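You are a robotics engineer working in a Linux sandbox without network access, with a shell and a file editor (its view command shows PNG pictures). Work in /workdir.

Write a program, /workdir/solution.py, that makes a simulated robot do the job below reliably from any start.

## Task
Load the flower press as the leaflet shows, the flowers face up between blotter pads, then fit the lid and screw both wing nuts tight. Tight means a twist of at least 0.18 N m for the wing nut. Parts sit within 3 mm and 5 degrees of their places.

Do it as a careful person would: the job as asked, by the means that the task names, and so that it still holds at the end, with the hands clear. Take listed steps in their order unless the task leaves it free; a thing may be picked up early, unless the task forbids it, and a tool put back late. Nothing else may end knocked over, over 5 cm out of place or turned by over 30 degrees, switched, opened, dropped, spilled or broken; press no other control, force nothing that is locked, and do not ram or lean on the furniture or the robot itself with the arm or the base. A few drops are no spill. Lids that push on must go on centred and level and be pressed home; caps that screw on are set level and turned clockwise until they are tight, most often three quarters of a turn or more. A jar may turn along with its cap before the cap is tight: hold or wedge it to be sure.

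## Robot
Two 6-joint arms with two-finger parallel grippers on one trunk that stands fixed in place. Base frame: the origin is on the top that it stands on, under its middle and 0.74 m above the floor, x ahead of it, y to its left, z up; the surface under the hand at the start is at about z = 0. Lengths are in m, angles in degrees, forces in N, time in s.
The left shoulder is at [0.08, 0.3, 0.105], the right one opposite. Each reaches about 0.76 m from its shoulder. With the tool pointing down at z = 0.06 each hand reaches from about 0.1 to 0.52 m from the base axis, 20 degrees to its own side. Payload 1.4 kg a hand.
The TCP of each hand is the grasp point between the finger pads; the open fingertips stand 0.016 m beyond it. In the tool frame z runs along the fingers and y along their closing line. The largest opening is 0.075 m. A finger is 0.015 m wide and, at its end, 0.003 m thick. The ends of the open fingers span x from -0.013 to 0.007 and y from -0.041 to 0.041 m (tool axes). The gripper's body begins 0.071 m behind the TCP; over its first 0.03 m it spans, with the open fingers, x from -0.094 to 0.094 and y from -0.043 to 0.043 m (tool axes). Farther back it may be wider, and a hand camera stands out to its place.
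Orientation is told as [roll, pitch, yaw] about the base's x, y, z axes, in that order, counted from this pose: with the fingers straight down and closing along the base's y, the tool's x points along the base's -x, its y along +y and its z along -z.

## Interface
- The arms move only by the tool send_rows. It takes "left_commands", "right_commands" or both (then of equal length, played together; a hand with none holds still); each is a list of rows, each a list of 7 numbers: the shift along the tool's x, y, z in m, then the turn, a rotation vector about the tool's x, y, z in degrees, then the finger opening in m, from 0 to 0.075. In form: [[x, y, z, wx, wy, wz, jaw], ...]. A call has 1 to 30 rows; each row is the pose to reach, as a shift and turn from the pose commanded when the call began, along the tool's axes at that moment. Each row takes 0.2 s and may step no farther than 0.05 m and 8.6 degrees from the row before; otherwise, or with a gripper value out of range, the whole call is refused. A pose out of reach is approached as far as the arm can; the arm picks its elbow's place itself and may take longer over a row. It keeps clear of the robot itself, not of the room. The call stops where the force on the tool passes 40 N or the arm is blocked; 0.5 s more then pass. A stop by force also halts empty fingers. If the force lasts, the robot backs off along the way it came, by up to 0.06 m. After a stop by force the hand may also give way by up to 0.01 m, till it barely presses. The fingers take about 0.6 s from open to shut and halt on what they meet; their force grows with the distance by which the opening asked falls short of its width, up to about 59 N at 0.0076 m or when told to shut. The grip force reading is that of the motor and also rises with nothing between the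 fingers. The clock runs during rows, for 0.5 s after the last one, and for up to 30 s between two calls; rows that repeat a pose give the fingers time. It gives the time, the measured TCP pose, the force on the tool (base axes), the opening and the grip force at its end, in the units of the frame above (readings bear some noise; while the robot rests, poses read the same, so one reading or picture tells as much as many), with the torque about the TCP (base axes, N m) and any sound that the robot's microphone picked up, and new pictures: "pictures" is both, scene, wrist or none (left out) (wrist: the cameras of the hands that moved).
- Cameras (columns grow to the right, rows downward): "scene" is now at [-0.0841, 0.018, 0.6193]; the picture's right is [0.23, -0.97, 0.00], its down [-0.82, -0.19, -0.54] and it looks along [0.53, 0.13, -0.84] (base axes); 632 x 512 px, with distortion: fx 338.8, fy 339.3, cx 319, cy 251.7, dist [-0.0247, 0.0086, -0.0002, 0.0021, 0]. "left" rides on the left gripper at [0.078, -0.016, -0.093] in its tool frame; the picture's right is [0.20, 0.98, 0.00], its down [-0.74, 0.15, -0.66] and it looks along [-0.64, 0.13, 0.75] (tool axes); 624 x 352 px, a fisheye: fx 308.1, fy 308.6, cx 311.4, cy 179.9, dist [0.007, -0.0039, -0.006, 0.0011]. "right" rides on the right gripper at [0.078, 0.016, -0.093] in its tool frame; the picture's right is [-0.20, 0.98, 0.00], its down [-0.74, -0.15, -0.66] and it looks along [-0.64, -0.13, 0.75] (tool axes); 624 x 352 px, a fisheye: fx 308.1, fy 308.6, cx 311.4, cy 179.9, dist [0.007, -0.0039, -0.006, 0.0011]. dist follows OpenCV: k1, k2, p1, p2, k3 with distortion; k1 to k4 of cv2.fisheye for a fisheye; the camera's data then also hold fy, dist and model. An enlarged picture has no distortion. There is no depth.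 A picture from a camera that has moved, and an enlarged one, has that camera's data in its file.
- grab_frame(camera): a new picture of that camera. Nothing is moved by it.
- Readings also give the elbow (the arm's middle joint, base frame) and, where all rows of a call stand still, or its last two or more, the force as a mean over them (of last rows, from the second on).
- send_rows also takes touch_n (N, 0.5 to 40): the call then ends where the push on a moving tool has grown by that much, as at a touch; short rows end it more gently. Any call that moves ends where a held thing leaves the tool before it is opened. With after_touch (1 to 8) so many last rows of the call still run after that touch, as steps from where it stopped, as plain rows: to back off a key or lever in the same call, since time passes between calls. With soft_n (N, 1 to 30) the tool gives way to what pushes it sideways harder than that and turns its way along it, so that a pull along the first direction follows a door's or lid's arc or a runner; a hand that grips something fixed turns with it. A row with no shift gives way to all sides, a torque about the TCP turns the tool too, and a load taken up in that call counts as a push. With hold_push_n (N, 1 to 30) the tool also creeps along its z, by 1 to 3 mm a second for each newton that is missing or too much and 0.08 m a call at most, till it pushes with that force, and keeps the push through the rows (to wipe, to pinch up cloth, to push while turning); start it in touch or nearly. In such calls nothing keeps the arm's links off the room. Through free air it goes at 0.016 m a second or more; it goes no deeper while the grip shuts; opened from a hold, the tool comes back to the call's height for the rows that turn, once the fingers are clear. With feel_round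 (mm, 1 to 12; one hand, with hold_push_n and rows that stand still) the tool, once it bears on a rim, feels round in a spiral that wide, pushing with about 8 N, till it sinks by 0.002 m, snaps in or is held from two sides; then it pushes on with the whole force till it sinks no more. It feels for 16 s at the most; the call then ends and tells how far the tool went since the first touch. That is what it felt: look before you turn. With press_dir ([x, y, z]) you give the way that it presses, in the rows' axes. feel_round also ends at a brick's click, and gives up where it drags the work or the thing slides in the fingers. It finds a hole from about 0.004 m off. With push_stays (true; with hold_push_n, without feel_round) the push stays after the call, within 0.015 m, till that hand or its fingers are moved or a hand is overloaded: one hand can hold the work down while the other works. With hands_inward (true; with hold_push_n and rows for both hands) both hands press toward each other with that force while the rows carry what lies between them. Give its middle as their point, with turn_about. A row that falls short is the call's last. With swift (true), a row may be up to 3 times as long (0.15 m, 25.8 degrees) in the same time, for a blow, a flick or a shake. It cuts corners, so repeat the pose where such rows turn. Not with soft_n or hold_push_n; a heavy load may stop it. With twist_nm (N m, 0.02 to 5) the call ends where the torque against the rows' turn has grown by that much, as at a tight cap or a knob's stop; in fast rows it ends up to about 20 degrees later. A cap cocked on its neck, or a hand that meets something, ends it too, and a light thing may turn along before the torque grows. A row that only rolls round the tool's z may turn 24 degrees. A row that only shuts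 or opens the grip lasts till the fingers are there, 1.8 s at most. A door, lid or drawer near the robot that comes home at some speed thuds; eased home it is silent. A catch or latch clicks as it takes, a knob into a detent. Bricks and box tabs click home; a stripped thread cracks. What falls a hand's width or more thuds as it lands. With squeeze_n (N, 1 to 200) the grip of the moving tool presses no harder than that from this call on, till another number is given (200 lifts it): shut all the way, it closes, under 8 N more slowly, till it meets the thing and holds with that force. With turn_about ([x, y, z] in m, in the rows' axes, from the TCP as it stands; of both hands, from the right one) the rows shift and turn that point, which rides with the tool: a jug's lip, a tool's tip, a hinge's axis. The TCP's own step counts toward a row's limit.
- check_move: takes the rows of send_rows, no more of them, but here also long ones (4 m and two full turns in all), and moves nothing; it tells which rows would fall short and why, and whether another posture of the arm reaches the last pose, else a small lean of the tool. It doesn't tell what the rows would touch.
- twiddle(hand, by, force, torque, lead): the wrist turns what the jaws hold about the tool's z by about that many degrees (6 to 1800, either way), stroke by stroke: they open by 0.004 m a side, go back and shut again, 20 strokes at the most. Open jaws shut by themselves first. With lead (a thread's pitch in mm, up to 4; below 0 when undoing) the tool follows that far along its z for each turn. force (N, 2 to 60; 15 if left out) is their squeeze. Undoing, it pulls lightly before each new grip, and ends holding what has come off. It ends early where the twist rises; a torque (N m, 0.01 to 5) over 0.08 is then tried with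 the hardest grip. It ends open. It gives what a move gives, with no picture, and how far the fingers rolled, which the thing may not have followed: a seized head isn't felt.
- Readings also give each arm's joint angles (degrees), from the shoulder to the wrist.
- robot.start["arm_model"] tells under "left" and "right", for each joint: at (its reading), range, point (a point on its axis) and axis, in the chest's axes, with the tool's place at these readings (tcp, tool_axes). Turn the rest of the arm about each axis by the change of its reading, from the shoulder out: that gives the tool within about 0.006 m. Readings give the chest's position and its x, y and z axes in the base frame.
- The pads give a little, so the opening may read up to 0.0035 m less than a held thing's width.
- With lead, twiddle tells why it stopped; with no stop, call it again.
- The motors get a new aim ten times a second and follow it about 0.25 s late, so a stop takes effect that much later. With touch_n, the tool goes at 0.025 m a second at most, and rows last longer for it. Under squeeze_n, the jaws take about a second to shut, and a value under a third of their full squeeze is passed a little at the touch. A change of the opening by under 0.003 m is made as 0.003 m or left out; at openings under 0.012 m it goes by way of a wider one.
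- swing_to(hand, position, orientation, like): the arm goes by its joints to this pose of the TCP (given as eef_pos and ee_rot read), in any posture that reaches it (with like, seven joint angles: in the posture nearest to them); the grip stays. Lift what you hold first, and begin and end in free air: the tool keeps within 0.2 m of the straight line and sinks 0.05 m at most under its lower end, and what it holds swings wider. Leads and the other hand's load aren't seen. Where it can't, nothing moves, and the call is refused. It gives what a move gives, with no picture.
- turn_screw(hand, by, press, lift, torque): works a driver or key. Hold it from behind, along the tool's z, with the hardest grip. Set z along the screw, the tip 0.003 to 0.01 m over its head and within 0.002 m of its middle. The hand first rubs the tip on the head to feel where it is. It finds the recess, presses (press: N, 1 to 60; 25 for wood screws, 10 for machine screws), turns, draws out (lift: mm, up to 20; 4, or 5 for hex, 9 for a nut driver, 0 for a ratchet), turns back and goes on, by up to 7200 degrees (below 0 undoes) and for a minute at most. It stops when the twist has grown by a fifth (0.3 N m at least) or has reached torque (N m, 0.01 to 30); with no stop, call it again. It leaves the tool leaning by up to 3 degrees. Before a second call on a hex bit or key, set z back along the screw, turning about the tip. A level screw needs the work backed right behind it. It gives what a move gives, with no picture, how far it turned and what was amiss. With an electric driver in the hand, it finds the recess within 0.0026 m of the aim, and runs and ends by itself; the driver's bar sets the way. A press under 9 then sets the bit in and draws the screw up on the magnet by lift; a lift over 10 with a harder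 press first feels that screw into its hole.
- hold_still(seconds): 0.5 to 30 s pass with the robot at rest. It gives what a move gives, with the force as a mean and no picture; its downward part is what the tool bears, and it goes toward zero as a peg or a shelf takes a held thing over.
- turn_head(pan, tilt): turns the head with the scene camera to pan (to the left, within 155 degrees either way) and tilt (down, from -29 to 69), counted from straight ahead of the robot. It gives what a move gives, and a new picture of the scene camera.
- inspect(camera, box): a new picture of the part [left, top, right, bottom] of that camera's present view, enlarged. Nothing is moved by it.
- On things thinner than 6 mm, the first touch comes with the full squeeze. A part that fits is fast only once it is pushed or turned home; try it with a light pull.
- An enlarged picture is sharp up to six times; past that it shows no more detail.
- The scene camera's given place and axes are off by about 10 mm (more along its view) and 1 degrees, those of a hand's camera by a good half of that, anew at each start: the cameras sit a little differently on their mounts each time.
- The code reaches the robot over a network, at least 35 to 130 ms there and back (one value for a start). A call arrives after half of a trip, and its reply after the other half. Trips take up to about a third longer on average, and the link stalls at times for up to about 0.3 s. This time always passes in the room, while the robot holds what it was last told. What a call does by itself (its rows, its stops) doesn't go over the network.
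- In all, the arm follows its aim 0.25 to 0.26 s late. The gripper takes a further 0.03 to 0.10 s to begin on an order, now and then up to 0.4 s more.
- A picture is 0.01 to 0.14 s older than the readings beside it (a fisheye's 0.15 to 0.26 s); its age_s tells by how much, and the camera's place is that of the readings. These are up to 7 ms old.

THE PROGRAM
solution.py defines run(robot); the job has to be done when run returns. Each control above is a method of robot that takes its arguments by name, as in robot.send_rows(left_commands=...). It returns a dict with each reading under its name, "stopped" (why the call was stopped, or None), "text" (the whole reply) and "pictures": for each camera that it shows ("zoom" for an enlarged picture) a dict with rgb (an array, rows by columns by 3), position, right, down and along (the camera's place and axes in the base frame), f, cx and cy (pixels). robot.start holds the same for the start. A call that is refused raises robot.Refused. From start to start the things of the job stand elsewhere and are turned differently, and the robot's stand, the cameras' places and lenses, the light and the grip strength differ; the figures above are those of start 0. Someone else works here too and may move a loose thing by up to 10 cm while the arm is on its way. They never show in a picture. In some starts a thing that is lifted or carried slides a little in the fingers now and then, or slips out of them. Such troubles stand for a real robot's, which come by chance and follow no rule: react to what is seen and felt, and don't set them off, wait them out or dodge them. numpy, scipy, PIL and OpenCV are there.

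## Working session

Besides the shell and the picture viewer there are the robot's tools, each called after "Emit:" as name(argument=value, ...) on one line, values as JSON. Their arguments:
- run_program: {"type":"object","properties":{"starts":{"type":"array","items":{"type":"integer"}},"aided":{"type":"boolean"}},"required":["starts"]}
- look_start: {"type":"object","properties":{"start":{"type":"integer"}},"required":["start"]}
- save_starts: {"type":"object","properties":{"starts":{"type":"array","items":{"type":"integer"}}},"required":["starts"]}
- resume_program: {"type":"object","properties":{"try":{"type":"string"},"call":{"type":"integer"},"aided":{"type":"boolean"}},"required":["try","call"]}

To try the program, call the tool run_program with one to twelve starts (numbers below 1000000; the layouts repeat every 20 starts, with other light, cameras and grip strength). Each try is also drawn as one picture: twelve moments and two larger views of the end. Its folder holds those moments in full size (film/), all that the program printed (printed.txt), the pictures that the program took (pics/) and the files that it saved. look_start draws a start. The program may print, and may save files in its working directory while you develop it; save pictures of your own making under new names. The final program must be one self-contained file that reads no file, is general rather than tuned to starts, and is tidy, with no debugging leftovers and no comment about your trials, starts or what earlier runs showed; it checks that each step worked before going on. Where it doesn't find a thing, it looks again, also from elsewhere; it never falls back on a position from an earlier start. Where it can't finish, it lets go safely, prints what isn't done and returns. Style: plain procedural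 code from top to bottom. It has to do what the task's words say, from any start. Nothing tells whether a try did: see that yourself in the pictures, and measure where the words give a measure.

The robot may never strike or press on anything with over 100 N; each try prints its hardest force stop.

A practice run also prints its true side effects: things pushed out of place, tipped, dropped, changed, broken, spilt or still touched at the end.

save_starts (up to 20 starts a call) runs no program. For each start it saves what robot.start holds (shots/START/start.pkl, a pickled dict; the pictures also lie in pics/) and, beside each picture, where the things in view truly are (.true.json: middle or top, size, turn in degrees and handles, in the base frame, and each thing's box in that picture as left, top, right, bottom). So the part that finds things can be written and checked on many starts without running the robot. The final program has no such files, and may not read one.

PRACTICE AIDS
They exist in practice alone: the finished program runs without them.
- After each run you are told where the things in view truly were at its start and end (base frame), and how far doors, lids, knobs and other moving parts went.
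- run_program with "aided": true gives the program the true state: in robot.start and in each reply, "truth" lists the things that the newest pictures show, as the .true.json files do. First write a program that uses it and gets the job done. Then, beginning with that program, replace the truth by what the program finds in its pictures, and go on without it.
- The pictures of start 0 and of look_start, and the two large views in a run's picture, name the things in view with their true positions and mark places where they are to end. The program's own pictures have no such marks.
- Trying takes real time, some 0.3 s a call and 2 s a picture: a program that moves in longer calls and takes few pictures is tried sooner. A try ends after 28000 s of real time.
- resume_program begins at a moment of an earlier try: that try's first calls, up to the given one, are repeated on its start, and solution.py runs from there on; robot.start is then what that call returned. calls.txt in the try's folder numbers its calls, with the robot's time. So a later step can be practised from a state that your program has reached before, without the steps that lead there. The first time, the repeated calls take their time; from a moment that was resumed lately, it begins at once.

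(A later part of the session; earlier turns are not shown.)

View /workdir/tmp/a.png

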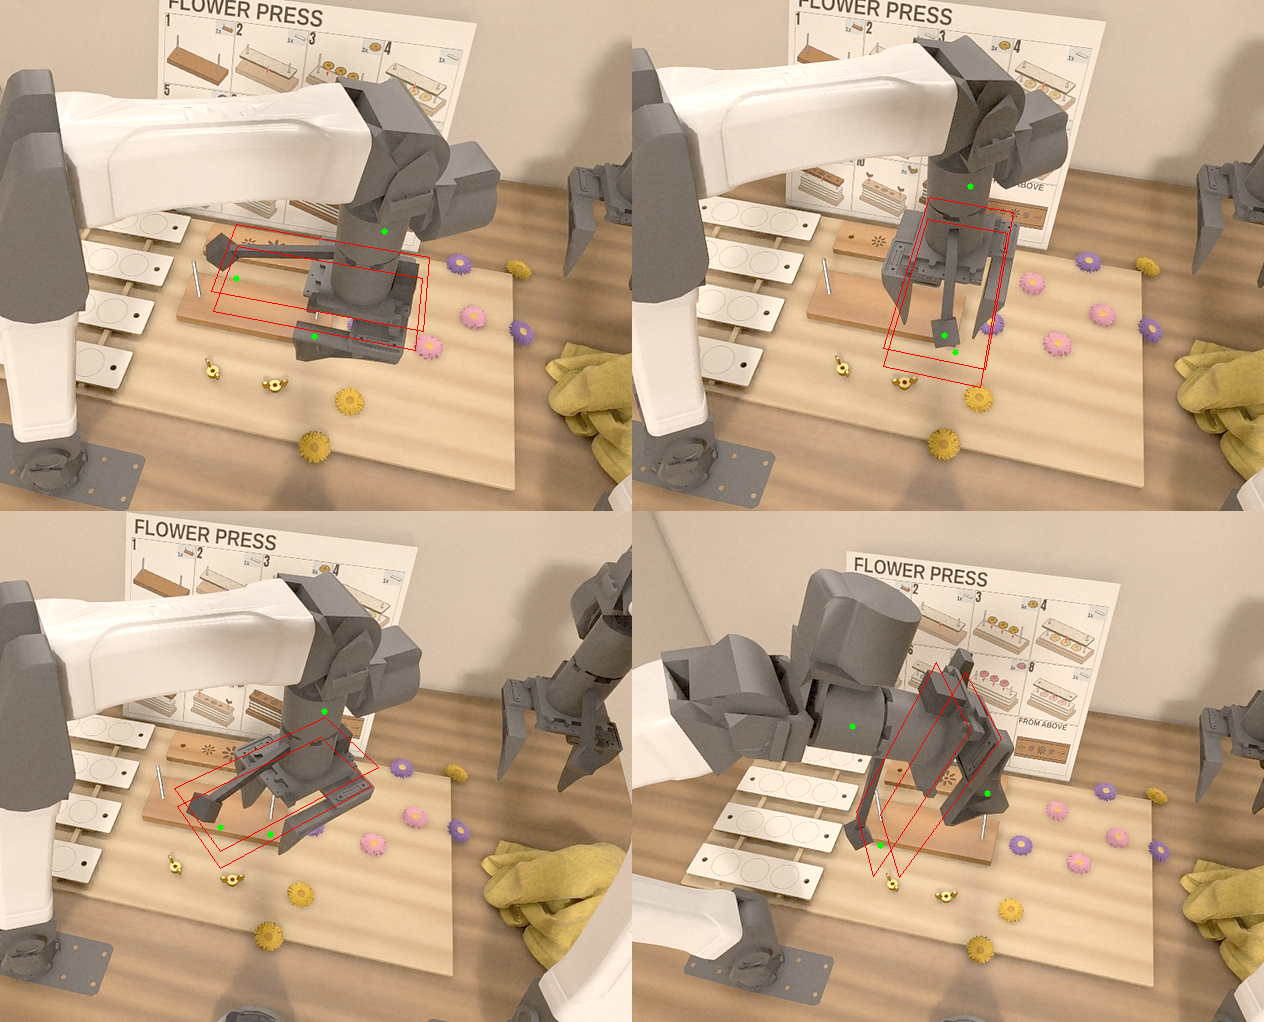

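```bash
cd /workdir && ls && wc -l src/*.py && cat build.sh
```

```text
__pycache__
build.sh
core.py
dev.py
devrun.py
dv.py
fit0.py
kin.py
mont.py
pics
plot.py
runs
shots
show.py
solution.py
src
start0
tmp
   50 src/00_head.py
   80 src/10_geom.py
  308 src/20_arm.py
  136 src/30_cam.py
  147 src/40_edges.py
  158 src/45_small.py
  202 src/50_calib.py
  148 src/55_bench.py
  183 src/60_slabs.py
  164 src/70_flowers.py
   10 src/90_run.py
 1586 total
#!/bin/bash
cd /workdir && cat src/*.py | python3 -c "import sys; print(sys.stdin.read().rstrip())" > core.py && python3 -c "import core"
```

```bash
cd /workdir && cat src/00_head.py src/10_geom.py src/20_arm.py
```

```text
"""Loads the flower press as its leaflet shows, fits the lid and screws both wing nuts tight.

The arms' readings are off by some degrees, so the program first calibrates arms and cameras on the
parts, whose shapes it knows. The left hand then does the work at the press; the right hand passes
it the flowers that lie beyond its reach.
"""
from types import SimpleNamespace as Bag

import cv2
import numpy as np
from scipy.ndimage import gaussian_filter1d, map_coordinates
from scipy.optimize import least_squares, nnls
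from scipy.spatial import cKDTree
from scipy.spatial.transform import Rotation

DEG = np.pi / 180
UP = np.array([0.0, 0.0, 1.0])

# The kit, in metres. Slabs are given as half length, half width and thickness.
LAYERS = ("yellow", "purple", "pink")
SLAB = {"base": (0.105, 0.040, 0.015), "pad": (0.100, 0.028, 0.006), "lid": (0.105, 0.029, 0.012)}
BOARD_TOP = 0.008
RESTING_TOP = {"base": 0.023, "pad": 0.022, "lid": 0.020}
BOLT_X, BOLT_R, BOLT_TOP, HOLE_R = 0.083, 0.003, 0.096, 0.0042
SPOT_PITCH, SPOT_R = 0.048, 0.02075
FLOWER_R, FLOWER_H, HEART_R, HEART_Z = 0.019, 0.009, 0.0052, 0.0073
FLOWER_RINGS = ((0.0194, 0.002), (0.01825, 0.0058))
HUB_R, HUB_H, WING_HALF = 0.0073, 0.0085, 0.0015
WING = ((0.0074, 0.0018), (0.0134, 0.0045), (0.0165, 0.0131), (0.0163, 0.0166), (0.010, 0.0181), (0.0061, 0.0099))

# The robot.
JOINTS = [0, 1, 3, 4, 5, 6]
TIP = 0.016
FINGER_END = (0.0055, 0.002)
WRIST = (-0.0445, 0.0, -0.166)
OPEN = 0.075
TRAVEL_Z = 0.128
RUN_UP = np.array([1.0, 1.0, 1.0, -1.0, 1.0, 1.0])

job = Bag()


class Trouble(Exception):
    """A step that could not be done."""


class Mishap(Exception):
    """An attempt that went wrong and may be made again."""


# ---------------------------------------------------------------- geometry

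def spin(vector):
    return cv2.Rodrigues(np.array(vector, float))[0]


def spin_vector(R):
    axis = np.array([R[2, 1] - R[1, 2], R[0, 2] - R[2, 0], R[1, 0] - R[0, 1]]) / 2
    sine, cosine = np.linalg.norm(axis), (R[0, 0] + R[1, 1] + R[2, 2] - 1) / 2
    if sine < 1e-4:
        return axis if cosine > 0 else cv2.Rodrigues(np.ascontiguousarray(R))[0].ravel()
    return axis * np.arctan2(sine, cosine) / sine


def pose(R=np.eye(3), p=(0, 0, 0)):
    T = np.eye(4)
    T[:3, :3], T[:3, 3] = R, p
    return T


def inverse(T):
    return pose(T[:3, :3].T, -T[:3, :3].T @ T[:3, 3])


def apply(T, points):
    return np.asarray(points, float) @ T[:3, :3].T + T[:3, 3]


def nudged(T, twist):
    """The pose shifted, and turned about its own origin, along the base's axes."""
    return pose(spin(twist[3:]) @ T[:3, :3], T[:3, 3] + twist[:3])


def gap(goal, T):
    return np.r_[goal[:3, 3] - T[:3, 3], spin_vector(goal[:3, :3] @ T[:3, :3].T)]


def raised(T, dz):
    return pose(T[:3, :3], T[:3, 3] + dz * UP)


def level(x, y, z, yaw):
    return pose(spin(yaw * UP), (x, y, z))


def heading(T):
    return np.arctan2(T[1, 0], T[0, 0])


def facing(T):
    """The way that a hand's camera faces."""
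    return np.arctan2(-T[0, 1], T[1, 1])


def tilt(T):
    return np.arccos(min(1.0, abs(T[2, 2])))


def wrap(angle, period=2 * np.pi):
    return (angle + period / 2) % period - period / 2


def unit(v):
    return v / (np.linalg.norm(v, axis=-1, keepdims=True) + 1e-12)


def apart(a, b):
    return float(np.hypot(a[0] - b[0], a[1] - b[1]))


def squared(axes):
    U, _, V = np.linalg.svd(np.array(axes, float).T)
    return U @ V


def hand_axes(yaw, lean=0.0, roll=0.0):
    """Fingers down, the hand's camera facing along yaw; lean swings the fingertips that way."""
    return spin(yaw * UP) @ spin([0, -lean, 0]) @ spin([roll, 0, 0]) @ np.diag([-1.0, 1.0, -1.0])


# ---------------------------------------------------------------- arms

# An arm's errors: joint offsets, sag for each metre of lever, the camera's twist, the stand's shift and tilt.
ERROR_MEAN = np.r_[np.zeros(6), np.array([1, 0, 4, 5]) * DEG, np.zeros(11)]
ERROR_SPREAD = np.r_[np.full(6, 2 * DEG), np.array([1, 1.5, 3, 3]) * DEG, np.full(3, 0.004), np.full(3, 0.8 * DEG),
                     np.full(3, 0.008), np.full(2, 1 * DEG)]
PLAY = np.array([0.2, 0, 0, 0.2, 0.2, 0.2]) * DEG


def make_arm(name, start):
    """An arm as it truly stands; its model is the arm as readings and commands take it."""
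    given, chest = start["arm_model"][name], np.array(start["chest position"])
    model = Bag(zero=np.array(given["at"])[JOINTS] * DEG, points=np.array(given["point"])[JOINTS] + chest,
                axes=unit(np.array(given["axis"])[JOINTS]),
                home=pose(squared(given["tool_axes"]), np.array(given["tcp"]) + chest))
    arm = Bag(name=name, model=model, zero=model.zero, limits=np.array(given["range"])[JOINTS] * DEG,
              command=model.home, motor=model.zero.copy(), slack=np.zeros(6),
              lag=np.array([[-0.6, -1.6, -1.2, -1.0, -0.9, -1.1], [0.55, 1.1, 1.1, 1.0, 1.0, 1.1]]) * DEG,
              mount=inverse(model.home) @ camera_pose(start["pictures"][name]),
              lens=lens_of(start["pictures"][name]), jaw=OPEN, width=OPEN, tint=None, reply={}, tips=[], in_step=True,
              parked=False)
    set_errors(arm, ERROR_MEAN.copy())
    return arm


def stand(arm, errors):
    foot = pose(p=arm.model.points[0])
    return nudged(foot, np.r_[errors[16:21], 0]) @ inverse(foot)


def set_errors(arm, errors):
    T = stand(arm, errors)
    arm.errors, arm.home = errors, T @ arm.model.home
    arm.points, arm.axes = apply(T, arm.model.points), arm.model.axes @ T[:3, :3].T
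    arm.eye = nudged(arm.mount, errors[10:16])


def chain(arm, q):
    """The tool's pose at these joint angles, and each joint's place and axis."""
    R, p, places, axes = np.eye(3), np.zeros(3), [], []
    for point, axis, turn in zip(arm.points, arm.axes, q - arm.zero):
        places.append(R @ point + p)
        axes.append(R @ axis)
        R = R @ spin(axis * turn)
        p = places[-1] - R @ point
    return pose(R, p) @ arm.home, np.array(places), np.array(axes)


def jacobian(point, places, axes):
    return np.vstack([np.cross(axes, point - places).T, axes.T])


def solve(arm, T, seed):
    """The joint angles nearest to the seed that give this pose, or None."""
    q = seed.copy()
    for _ in range(40):
        here, places, axes = chain(arm, q)
        miss = gap(T, here)
        if np.abs(miss).max() < 2e-6:
            return q
        J = jacobian(here[:3, 3], places, axes)
        step = np.linalg.solve(J.T @ J + 1e-6 * np.eye(6), J.T @ miss)
        q += step * min(1.0, 0.4 / np.abs(step).max())
    return None


def bend(arm, q, errors):
    """By how much the links stand off their motors, play aside."""
    T, places, axes = chain(arm.model, q)
    lever = np.cross(axes[1:5], apply(T, (-0.02, 0, -0.06)) - places[1:5]) @ -UP
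    return errors[:6] + np.r_[0, errors[6:10] * lever, 0]


def links(arm, motor, slack, errors):
    return motor + bend(arm, motor, errors) + PLAY * slack


def posture(arm):
    return links(arm, arm.motor, arm.slack, arm.errors)


def tool(arm):
    """Where the tool truly is."""
    return chain(arm, posture(arm))[0]


def within_limits(arm, q, margin=2.5 * DEG):
    motor = q - arm.errors[:6]
    return bool(np.all(motor > arm.limits[:, 0] + margin) and np.all(motor < arm.limits[:, 1] - margin)
                and motor[2] > 24 * DEG)


def azimuth(arm, place):
    return np.arctan2(place[1] - arm.points[0][1], place[0] - arm.points[0][0])


def reach(arm, T, margin=2.5 * DEG):
    """The elbow-up posture for a pose of the tool, or None if the arm cannot take it."""
    wrist, camera = apply(T, [WRIST, (0.1, 0, -0.09)])
    if apart(wrist, arm.points[0]) < 0.145 + 0.2 * margin or apart(camera, arm.points[0]) < 0.075 + 0.2 * margin:
        return None
    way, sense = azimuth(arm, wrist), np.sign(arm.axes[[0, 5], 2])
    seed = np.array([way * sense[0], 0.3, 1.5, 1.3, np.pi / 2, wrap(facing(T) - way) * sense[1]])
    q = solve(arm, T, seed)
    return q if q is not None and within_limits(arm, q, margin) else None


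def leaned(arm, T, most, point=(0, 0, TIP), margin=2.5 * DEG):
    """The pose, leaned outward about a point of the tool no more than the arm needs; or None."""
    pivot = apply(T, point)
    axis = unit(np.cross(pivot - arm.points[0], UP))
    for lean in np.arange(0, most + 1e-6, 1.5 * DEG):
        R = spin(axis * lean) @ T[:3, :3]
        candidate = pose(R, pivot - R @ point)
        if reach(arm, candidate, margin) is not None:
            return candidate
    return None


def read_pose(reply, name):
    roll, pitch, yaw = np.array(reply[name + "_ee_rot"]) * DEG
    return pose(hand_axes(yaw, -pitch, roll), reply[name + "_eef_pos"])


def take_reading(arm, reply):
    rough = np.array(reply[arm.name + "_joint angles"])[JOINTS] * DEG
    picture = (reply.get("pictures") or {}).get(arm.name)
    read = camera_pose(picture) @ inverse(arm.mount) if picture else read_pose(reply, arm.name)
    motor = solve(arm.model, read, rough)
    if motor is None or np.abs(motor - rough).max() > 0.5 * DEG:
        motor = rough
    arm.slack = np.clip(arm.slack - (motor - arm.motor) / PLAY.max(), -1, 1)
    arm.motor, arm.width, arm.reply = motor, reply[arm.name + "_width"], reply


def send(arm, commands, jaws=None, **options):
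    """Plays joint commands as rows, with more rows between those that lie too far apart."""
    jaws = [arm.jaw] * len(commands) if jaws is None else jaws
    steps, last, arm.parked = [], arm.command, False
    for q, jaw in zip(commands, jaws):
        T = chain(arm.model, q)[0]
        way = gap(T, last)
        turn = spin_vector(last[:3, :3].T @ T[:3, :3])
        widest = 23 if np.linalg.norm(way[:3]) < 1e-6 and np.hypot(*turn[:2]) < 1e-5 else 8.4
        count = int(max(np.linalg.norm(way[:3]) / 0.048, np.linalg.norm(turn) / (widest * DEG))) + 1
        steps += [(nudged(last, way * k / count), jaw) for k in range(1, count + 1)]
        last = T
    for first in range(0, len(steps), 30):
        rows, begin = [], arm.command
        for T, jaw in steps[first:first + 30]:
            local = inverse(arm.command) @ T
            rows.append([float(v) for v in (*local[:3, 3], *spin_vector(local[:3, :3]) / DEG, jaw)])
        extra = {k: v for k, v in options.items() if k != "pictures" or first + 30 >= len(steps)}
        reply = job.robot.send_rows(**{arm.name + "_commands": rows}, **extra)
        arm.command, arm.jaw = T, jaw
        take_reading(arm, reply)
        if reply["stopped"] or any("out of reach" in key for key in reply):
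            arm.command = nearest_on_way([begin] + [T for T, _ in steps[first:first + 30]], read_pose(reply, arm.name))
            arm.in_step = False
            return False
    return True


def nearest_on_way(way, T):
    """Where a stop leaves the command: on the rows' line, as far along as the tool got."""
    poses = [nudged(a, gap(b, a) * share) for a, b in zip(way, way[1:]) for share in np.linspace(0, 1, 11)]
    return min(poses, key=lambda P: np.linalg.norm(gap(P, T) * [1, 1, 1, 0.1, 0.1, 0.1]))


def get_in_step(arm):
    """After a stop, makes sure of the commanded pose by naming it outright. It needs free air."""
    if not arm.in_step:
        T = chain(arm.model, arm.motor + lag_along(arm, 0))[0]
        angles = Rotation.from_matrix(T[:3, :3] @ hand_axes(0)).as_euler("xyz", degrees=True)
        try:
            take_reading(arm, job.robot.swing_to(hand=arm.name, position=T[:3, 3].tolist(), orientation=angles.tolist()))
            arm.command, arm.in_step = T, True
        except job.robot.Refused:
            pass


def motor_for(arm, q, direction):
    """The motor angles that bring the links to q, coming along the direction."""
    return q - bend(arm, q - arm.errors[:6], arm.errors) + PLAY * direction


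def lag_along(arm, direction):
    """How far a command must lead its motor to overcome friction; midway for a joint at rest."""
    return arm.lag.mean(0) + direction * (arm.lag[1] - arm.lag[0]) / 2


def commands_for(arm, path):
    """Joint commands that make the links follow a path in spite of friction and play."""
    commands, at, motor, direction = [], posture(arm), arm.motor, np.zeros(6)
    for q in path:
        moves = np.abs(q - at) > 0.08 * DEG
        direction = np.where(moves, np.sign(q - at), direction)
        motor = np.where(moves, motor_for(arm, q, direction), motor)
        at = np.where(moves, q, at)
        commands.append(motor + lag_along(arm, direction))
    return commands, motor, direction


def route(arm, start, goal, step):
    """Postures from one to another, with the tool on a straight line."""
    a, b = chain(arm, start)[0], chain(arm, goal)[0]
    count = int(max(np.linalg.norm(b[:3, 3] - a[:3, 3]) / step, np.abs(goal - start).max() / (7.5 * DEG))) + 1
    path = []
    for share in np.arange(1, count + 1) / count:
        rough = start + share * (goal - start)
        q = solve(arm, pose(chain(arm, rough)[0][:3, :3], a[:3, 3] + share * (b[:3, 3] - a[:3, 3])), rough)
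        path.append(q if q is not None and within_limits(arm, q, 1.5 * DEG) else rough)
    return path


def run_up(arm, q):
    """Commands that back every joint off and bring it to q from the same side as always."""
    motor = motor_for(arm, q, RUN_UP)
    back = motor - RUN_UP * 0.9 * DEG + lag_along(arm, -RUN_UP)
    end = motor + lag_along(arm, RUN_UP)
    ramp = [end - RUN_UP * short * DEG for short in (0.9, 0.6, 0.3, 0, 0, 0)]
    return [back, back] + ramp + [motor + lag_along(arm, 0)], motor


def learn_lag(arm, motor, direction, rate):
    miss = np.clip(motor - arm.motor, -0.5 * DEG, 0.5 * DEG)
    arm.lag[0] += rate * miss * (direction < 0)
    arm.lag[1] += rate * miss * (direction > 0)


def move(arm, goals, step=0.03, exact=False, jaw=None, **options):
    """Takes the tool through these poses. An exact move ends with a run-up, which needs free air."""
    path, q = [], posture(arm)
    for T in goals:
        goal = reach(arm, T, 1.2 * DEG)
        if goal is None:
            raise Trouble("the %s hand cannot reach %s" % (arm.name, T[:3, 3].round(3)))
        path += route(arm, q, goal, step)
        q = goal
    if exact:
        ending, motor = run_up(arm, q)
        commands = commands_for(arm, path[:-1])[0] + ending
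    else:
        commands, motor, direction = commands_for(arm, path)
        commands += [commands[-1]] * 2 + [motor + lag_along(arm, 0)]
    done = send(arm, commands, None if jaw is None else [jaw] * len(commands), **options)
    if done and exact:
        arm.slack = -RUN_UP
        learn_lag(arm, motor, RUN_UP, 0.6)
    return done


def settle(arm, goal, tolerance, point=(0, 0, TIP), span=0.02):
    """Brings a point that rides with the tool to its goal; span is the lever on which yaw counts."""
    weights = np.array([1, 1, 0.6, 0.015, 0.015, span])
    work = pose(p=point)
    primed = bool(np.all(arm.slack * RUN_UP < -0.5))
    for _ in range(14):
        T, places, axes = chain(arm, posture(arm))
        miss = weights * gap(goal @ work, T @ work)
        if np.linalg.norm(miss) < tolerance:
            return True
        J = weights[:, None] * jacobian((T @ work)[:3, 3], places, axes) * RUN_UP
        step = nnls(np.vstack([J, np.diag([0.03, 0.06, 0.06, 0.02, 0.015, 0.005])]), np.r_[miss, np.zeros(6)])[0]
        step[step < 0.04 * DEG] = 0
        if primed and step.any() and np.linalg.norm(J @ step - miss) < 0.8 * tolerance:
            motor, direction = arm.motor + RUN_UP * step, RUN_UP * (step > 0)
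            send(arm, [motor + lag_along(arm, direction)] * 3 + [motor + lag_along(arm, 0)])
            learn_lag(arm, motor, direction, 0.5)
        else:
            move(arm, [goal], exact=True)
            primed = True
    return False


def highest(arm, T, z):
    """The pose lifted to a height; drawn in toward the shoulder where the arm needs that."""
    inward = unit((arm.points[0] - T[:3, 3]) * [1, 1, 0])
    for pull in np.arange(0, 0.2, 0.01):
        lifted = pose(T[:3, :3], np.r_[T[:2, 3], max(z, T[2, 3])] + pull * inward)
        if reach(arm, lifted) is not None:
            return lifted
    return T


def travel(arm, goal, height=TRAVEL_Z, **options):
    """Goes up, across and down to the goal."""
    here = tool(arm)
    over = [highest(arm, T, height) for T in (here, goal) if T[2, 3] < height - 0.005]
    return move(arm, [T for T in over if reach(arm, T, 1.2 * DEG) is not None] + [goal], **options)


def set_jaw(arm, opening, **options):
    """Opens or shuts the fingers with the arm at rest."""
    take_reading(arm, job.robot.send_rows(**{arm.name + "_commands": [[0.0] * 6 + [opening]] * 2}, **options))
    arm.jaw = opening
    return arm.width


def park(arm):
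    """Takes the hand to its own side, out of the scene camera's way."""
    side = np.sign(arm.points[0][1])
    x, y = arm.points[0][:2] + ((0.10, 0.20) if side > 0 else (0.22, -0.10))
    goal = pose(hand_axes(35 * DEG if side > 0 else 0), (x, y, TRAVEL_Z))
    if not arm.parked:
        arm.parked = travel(arm, goal, step=0.04)
```

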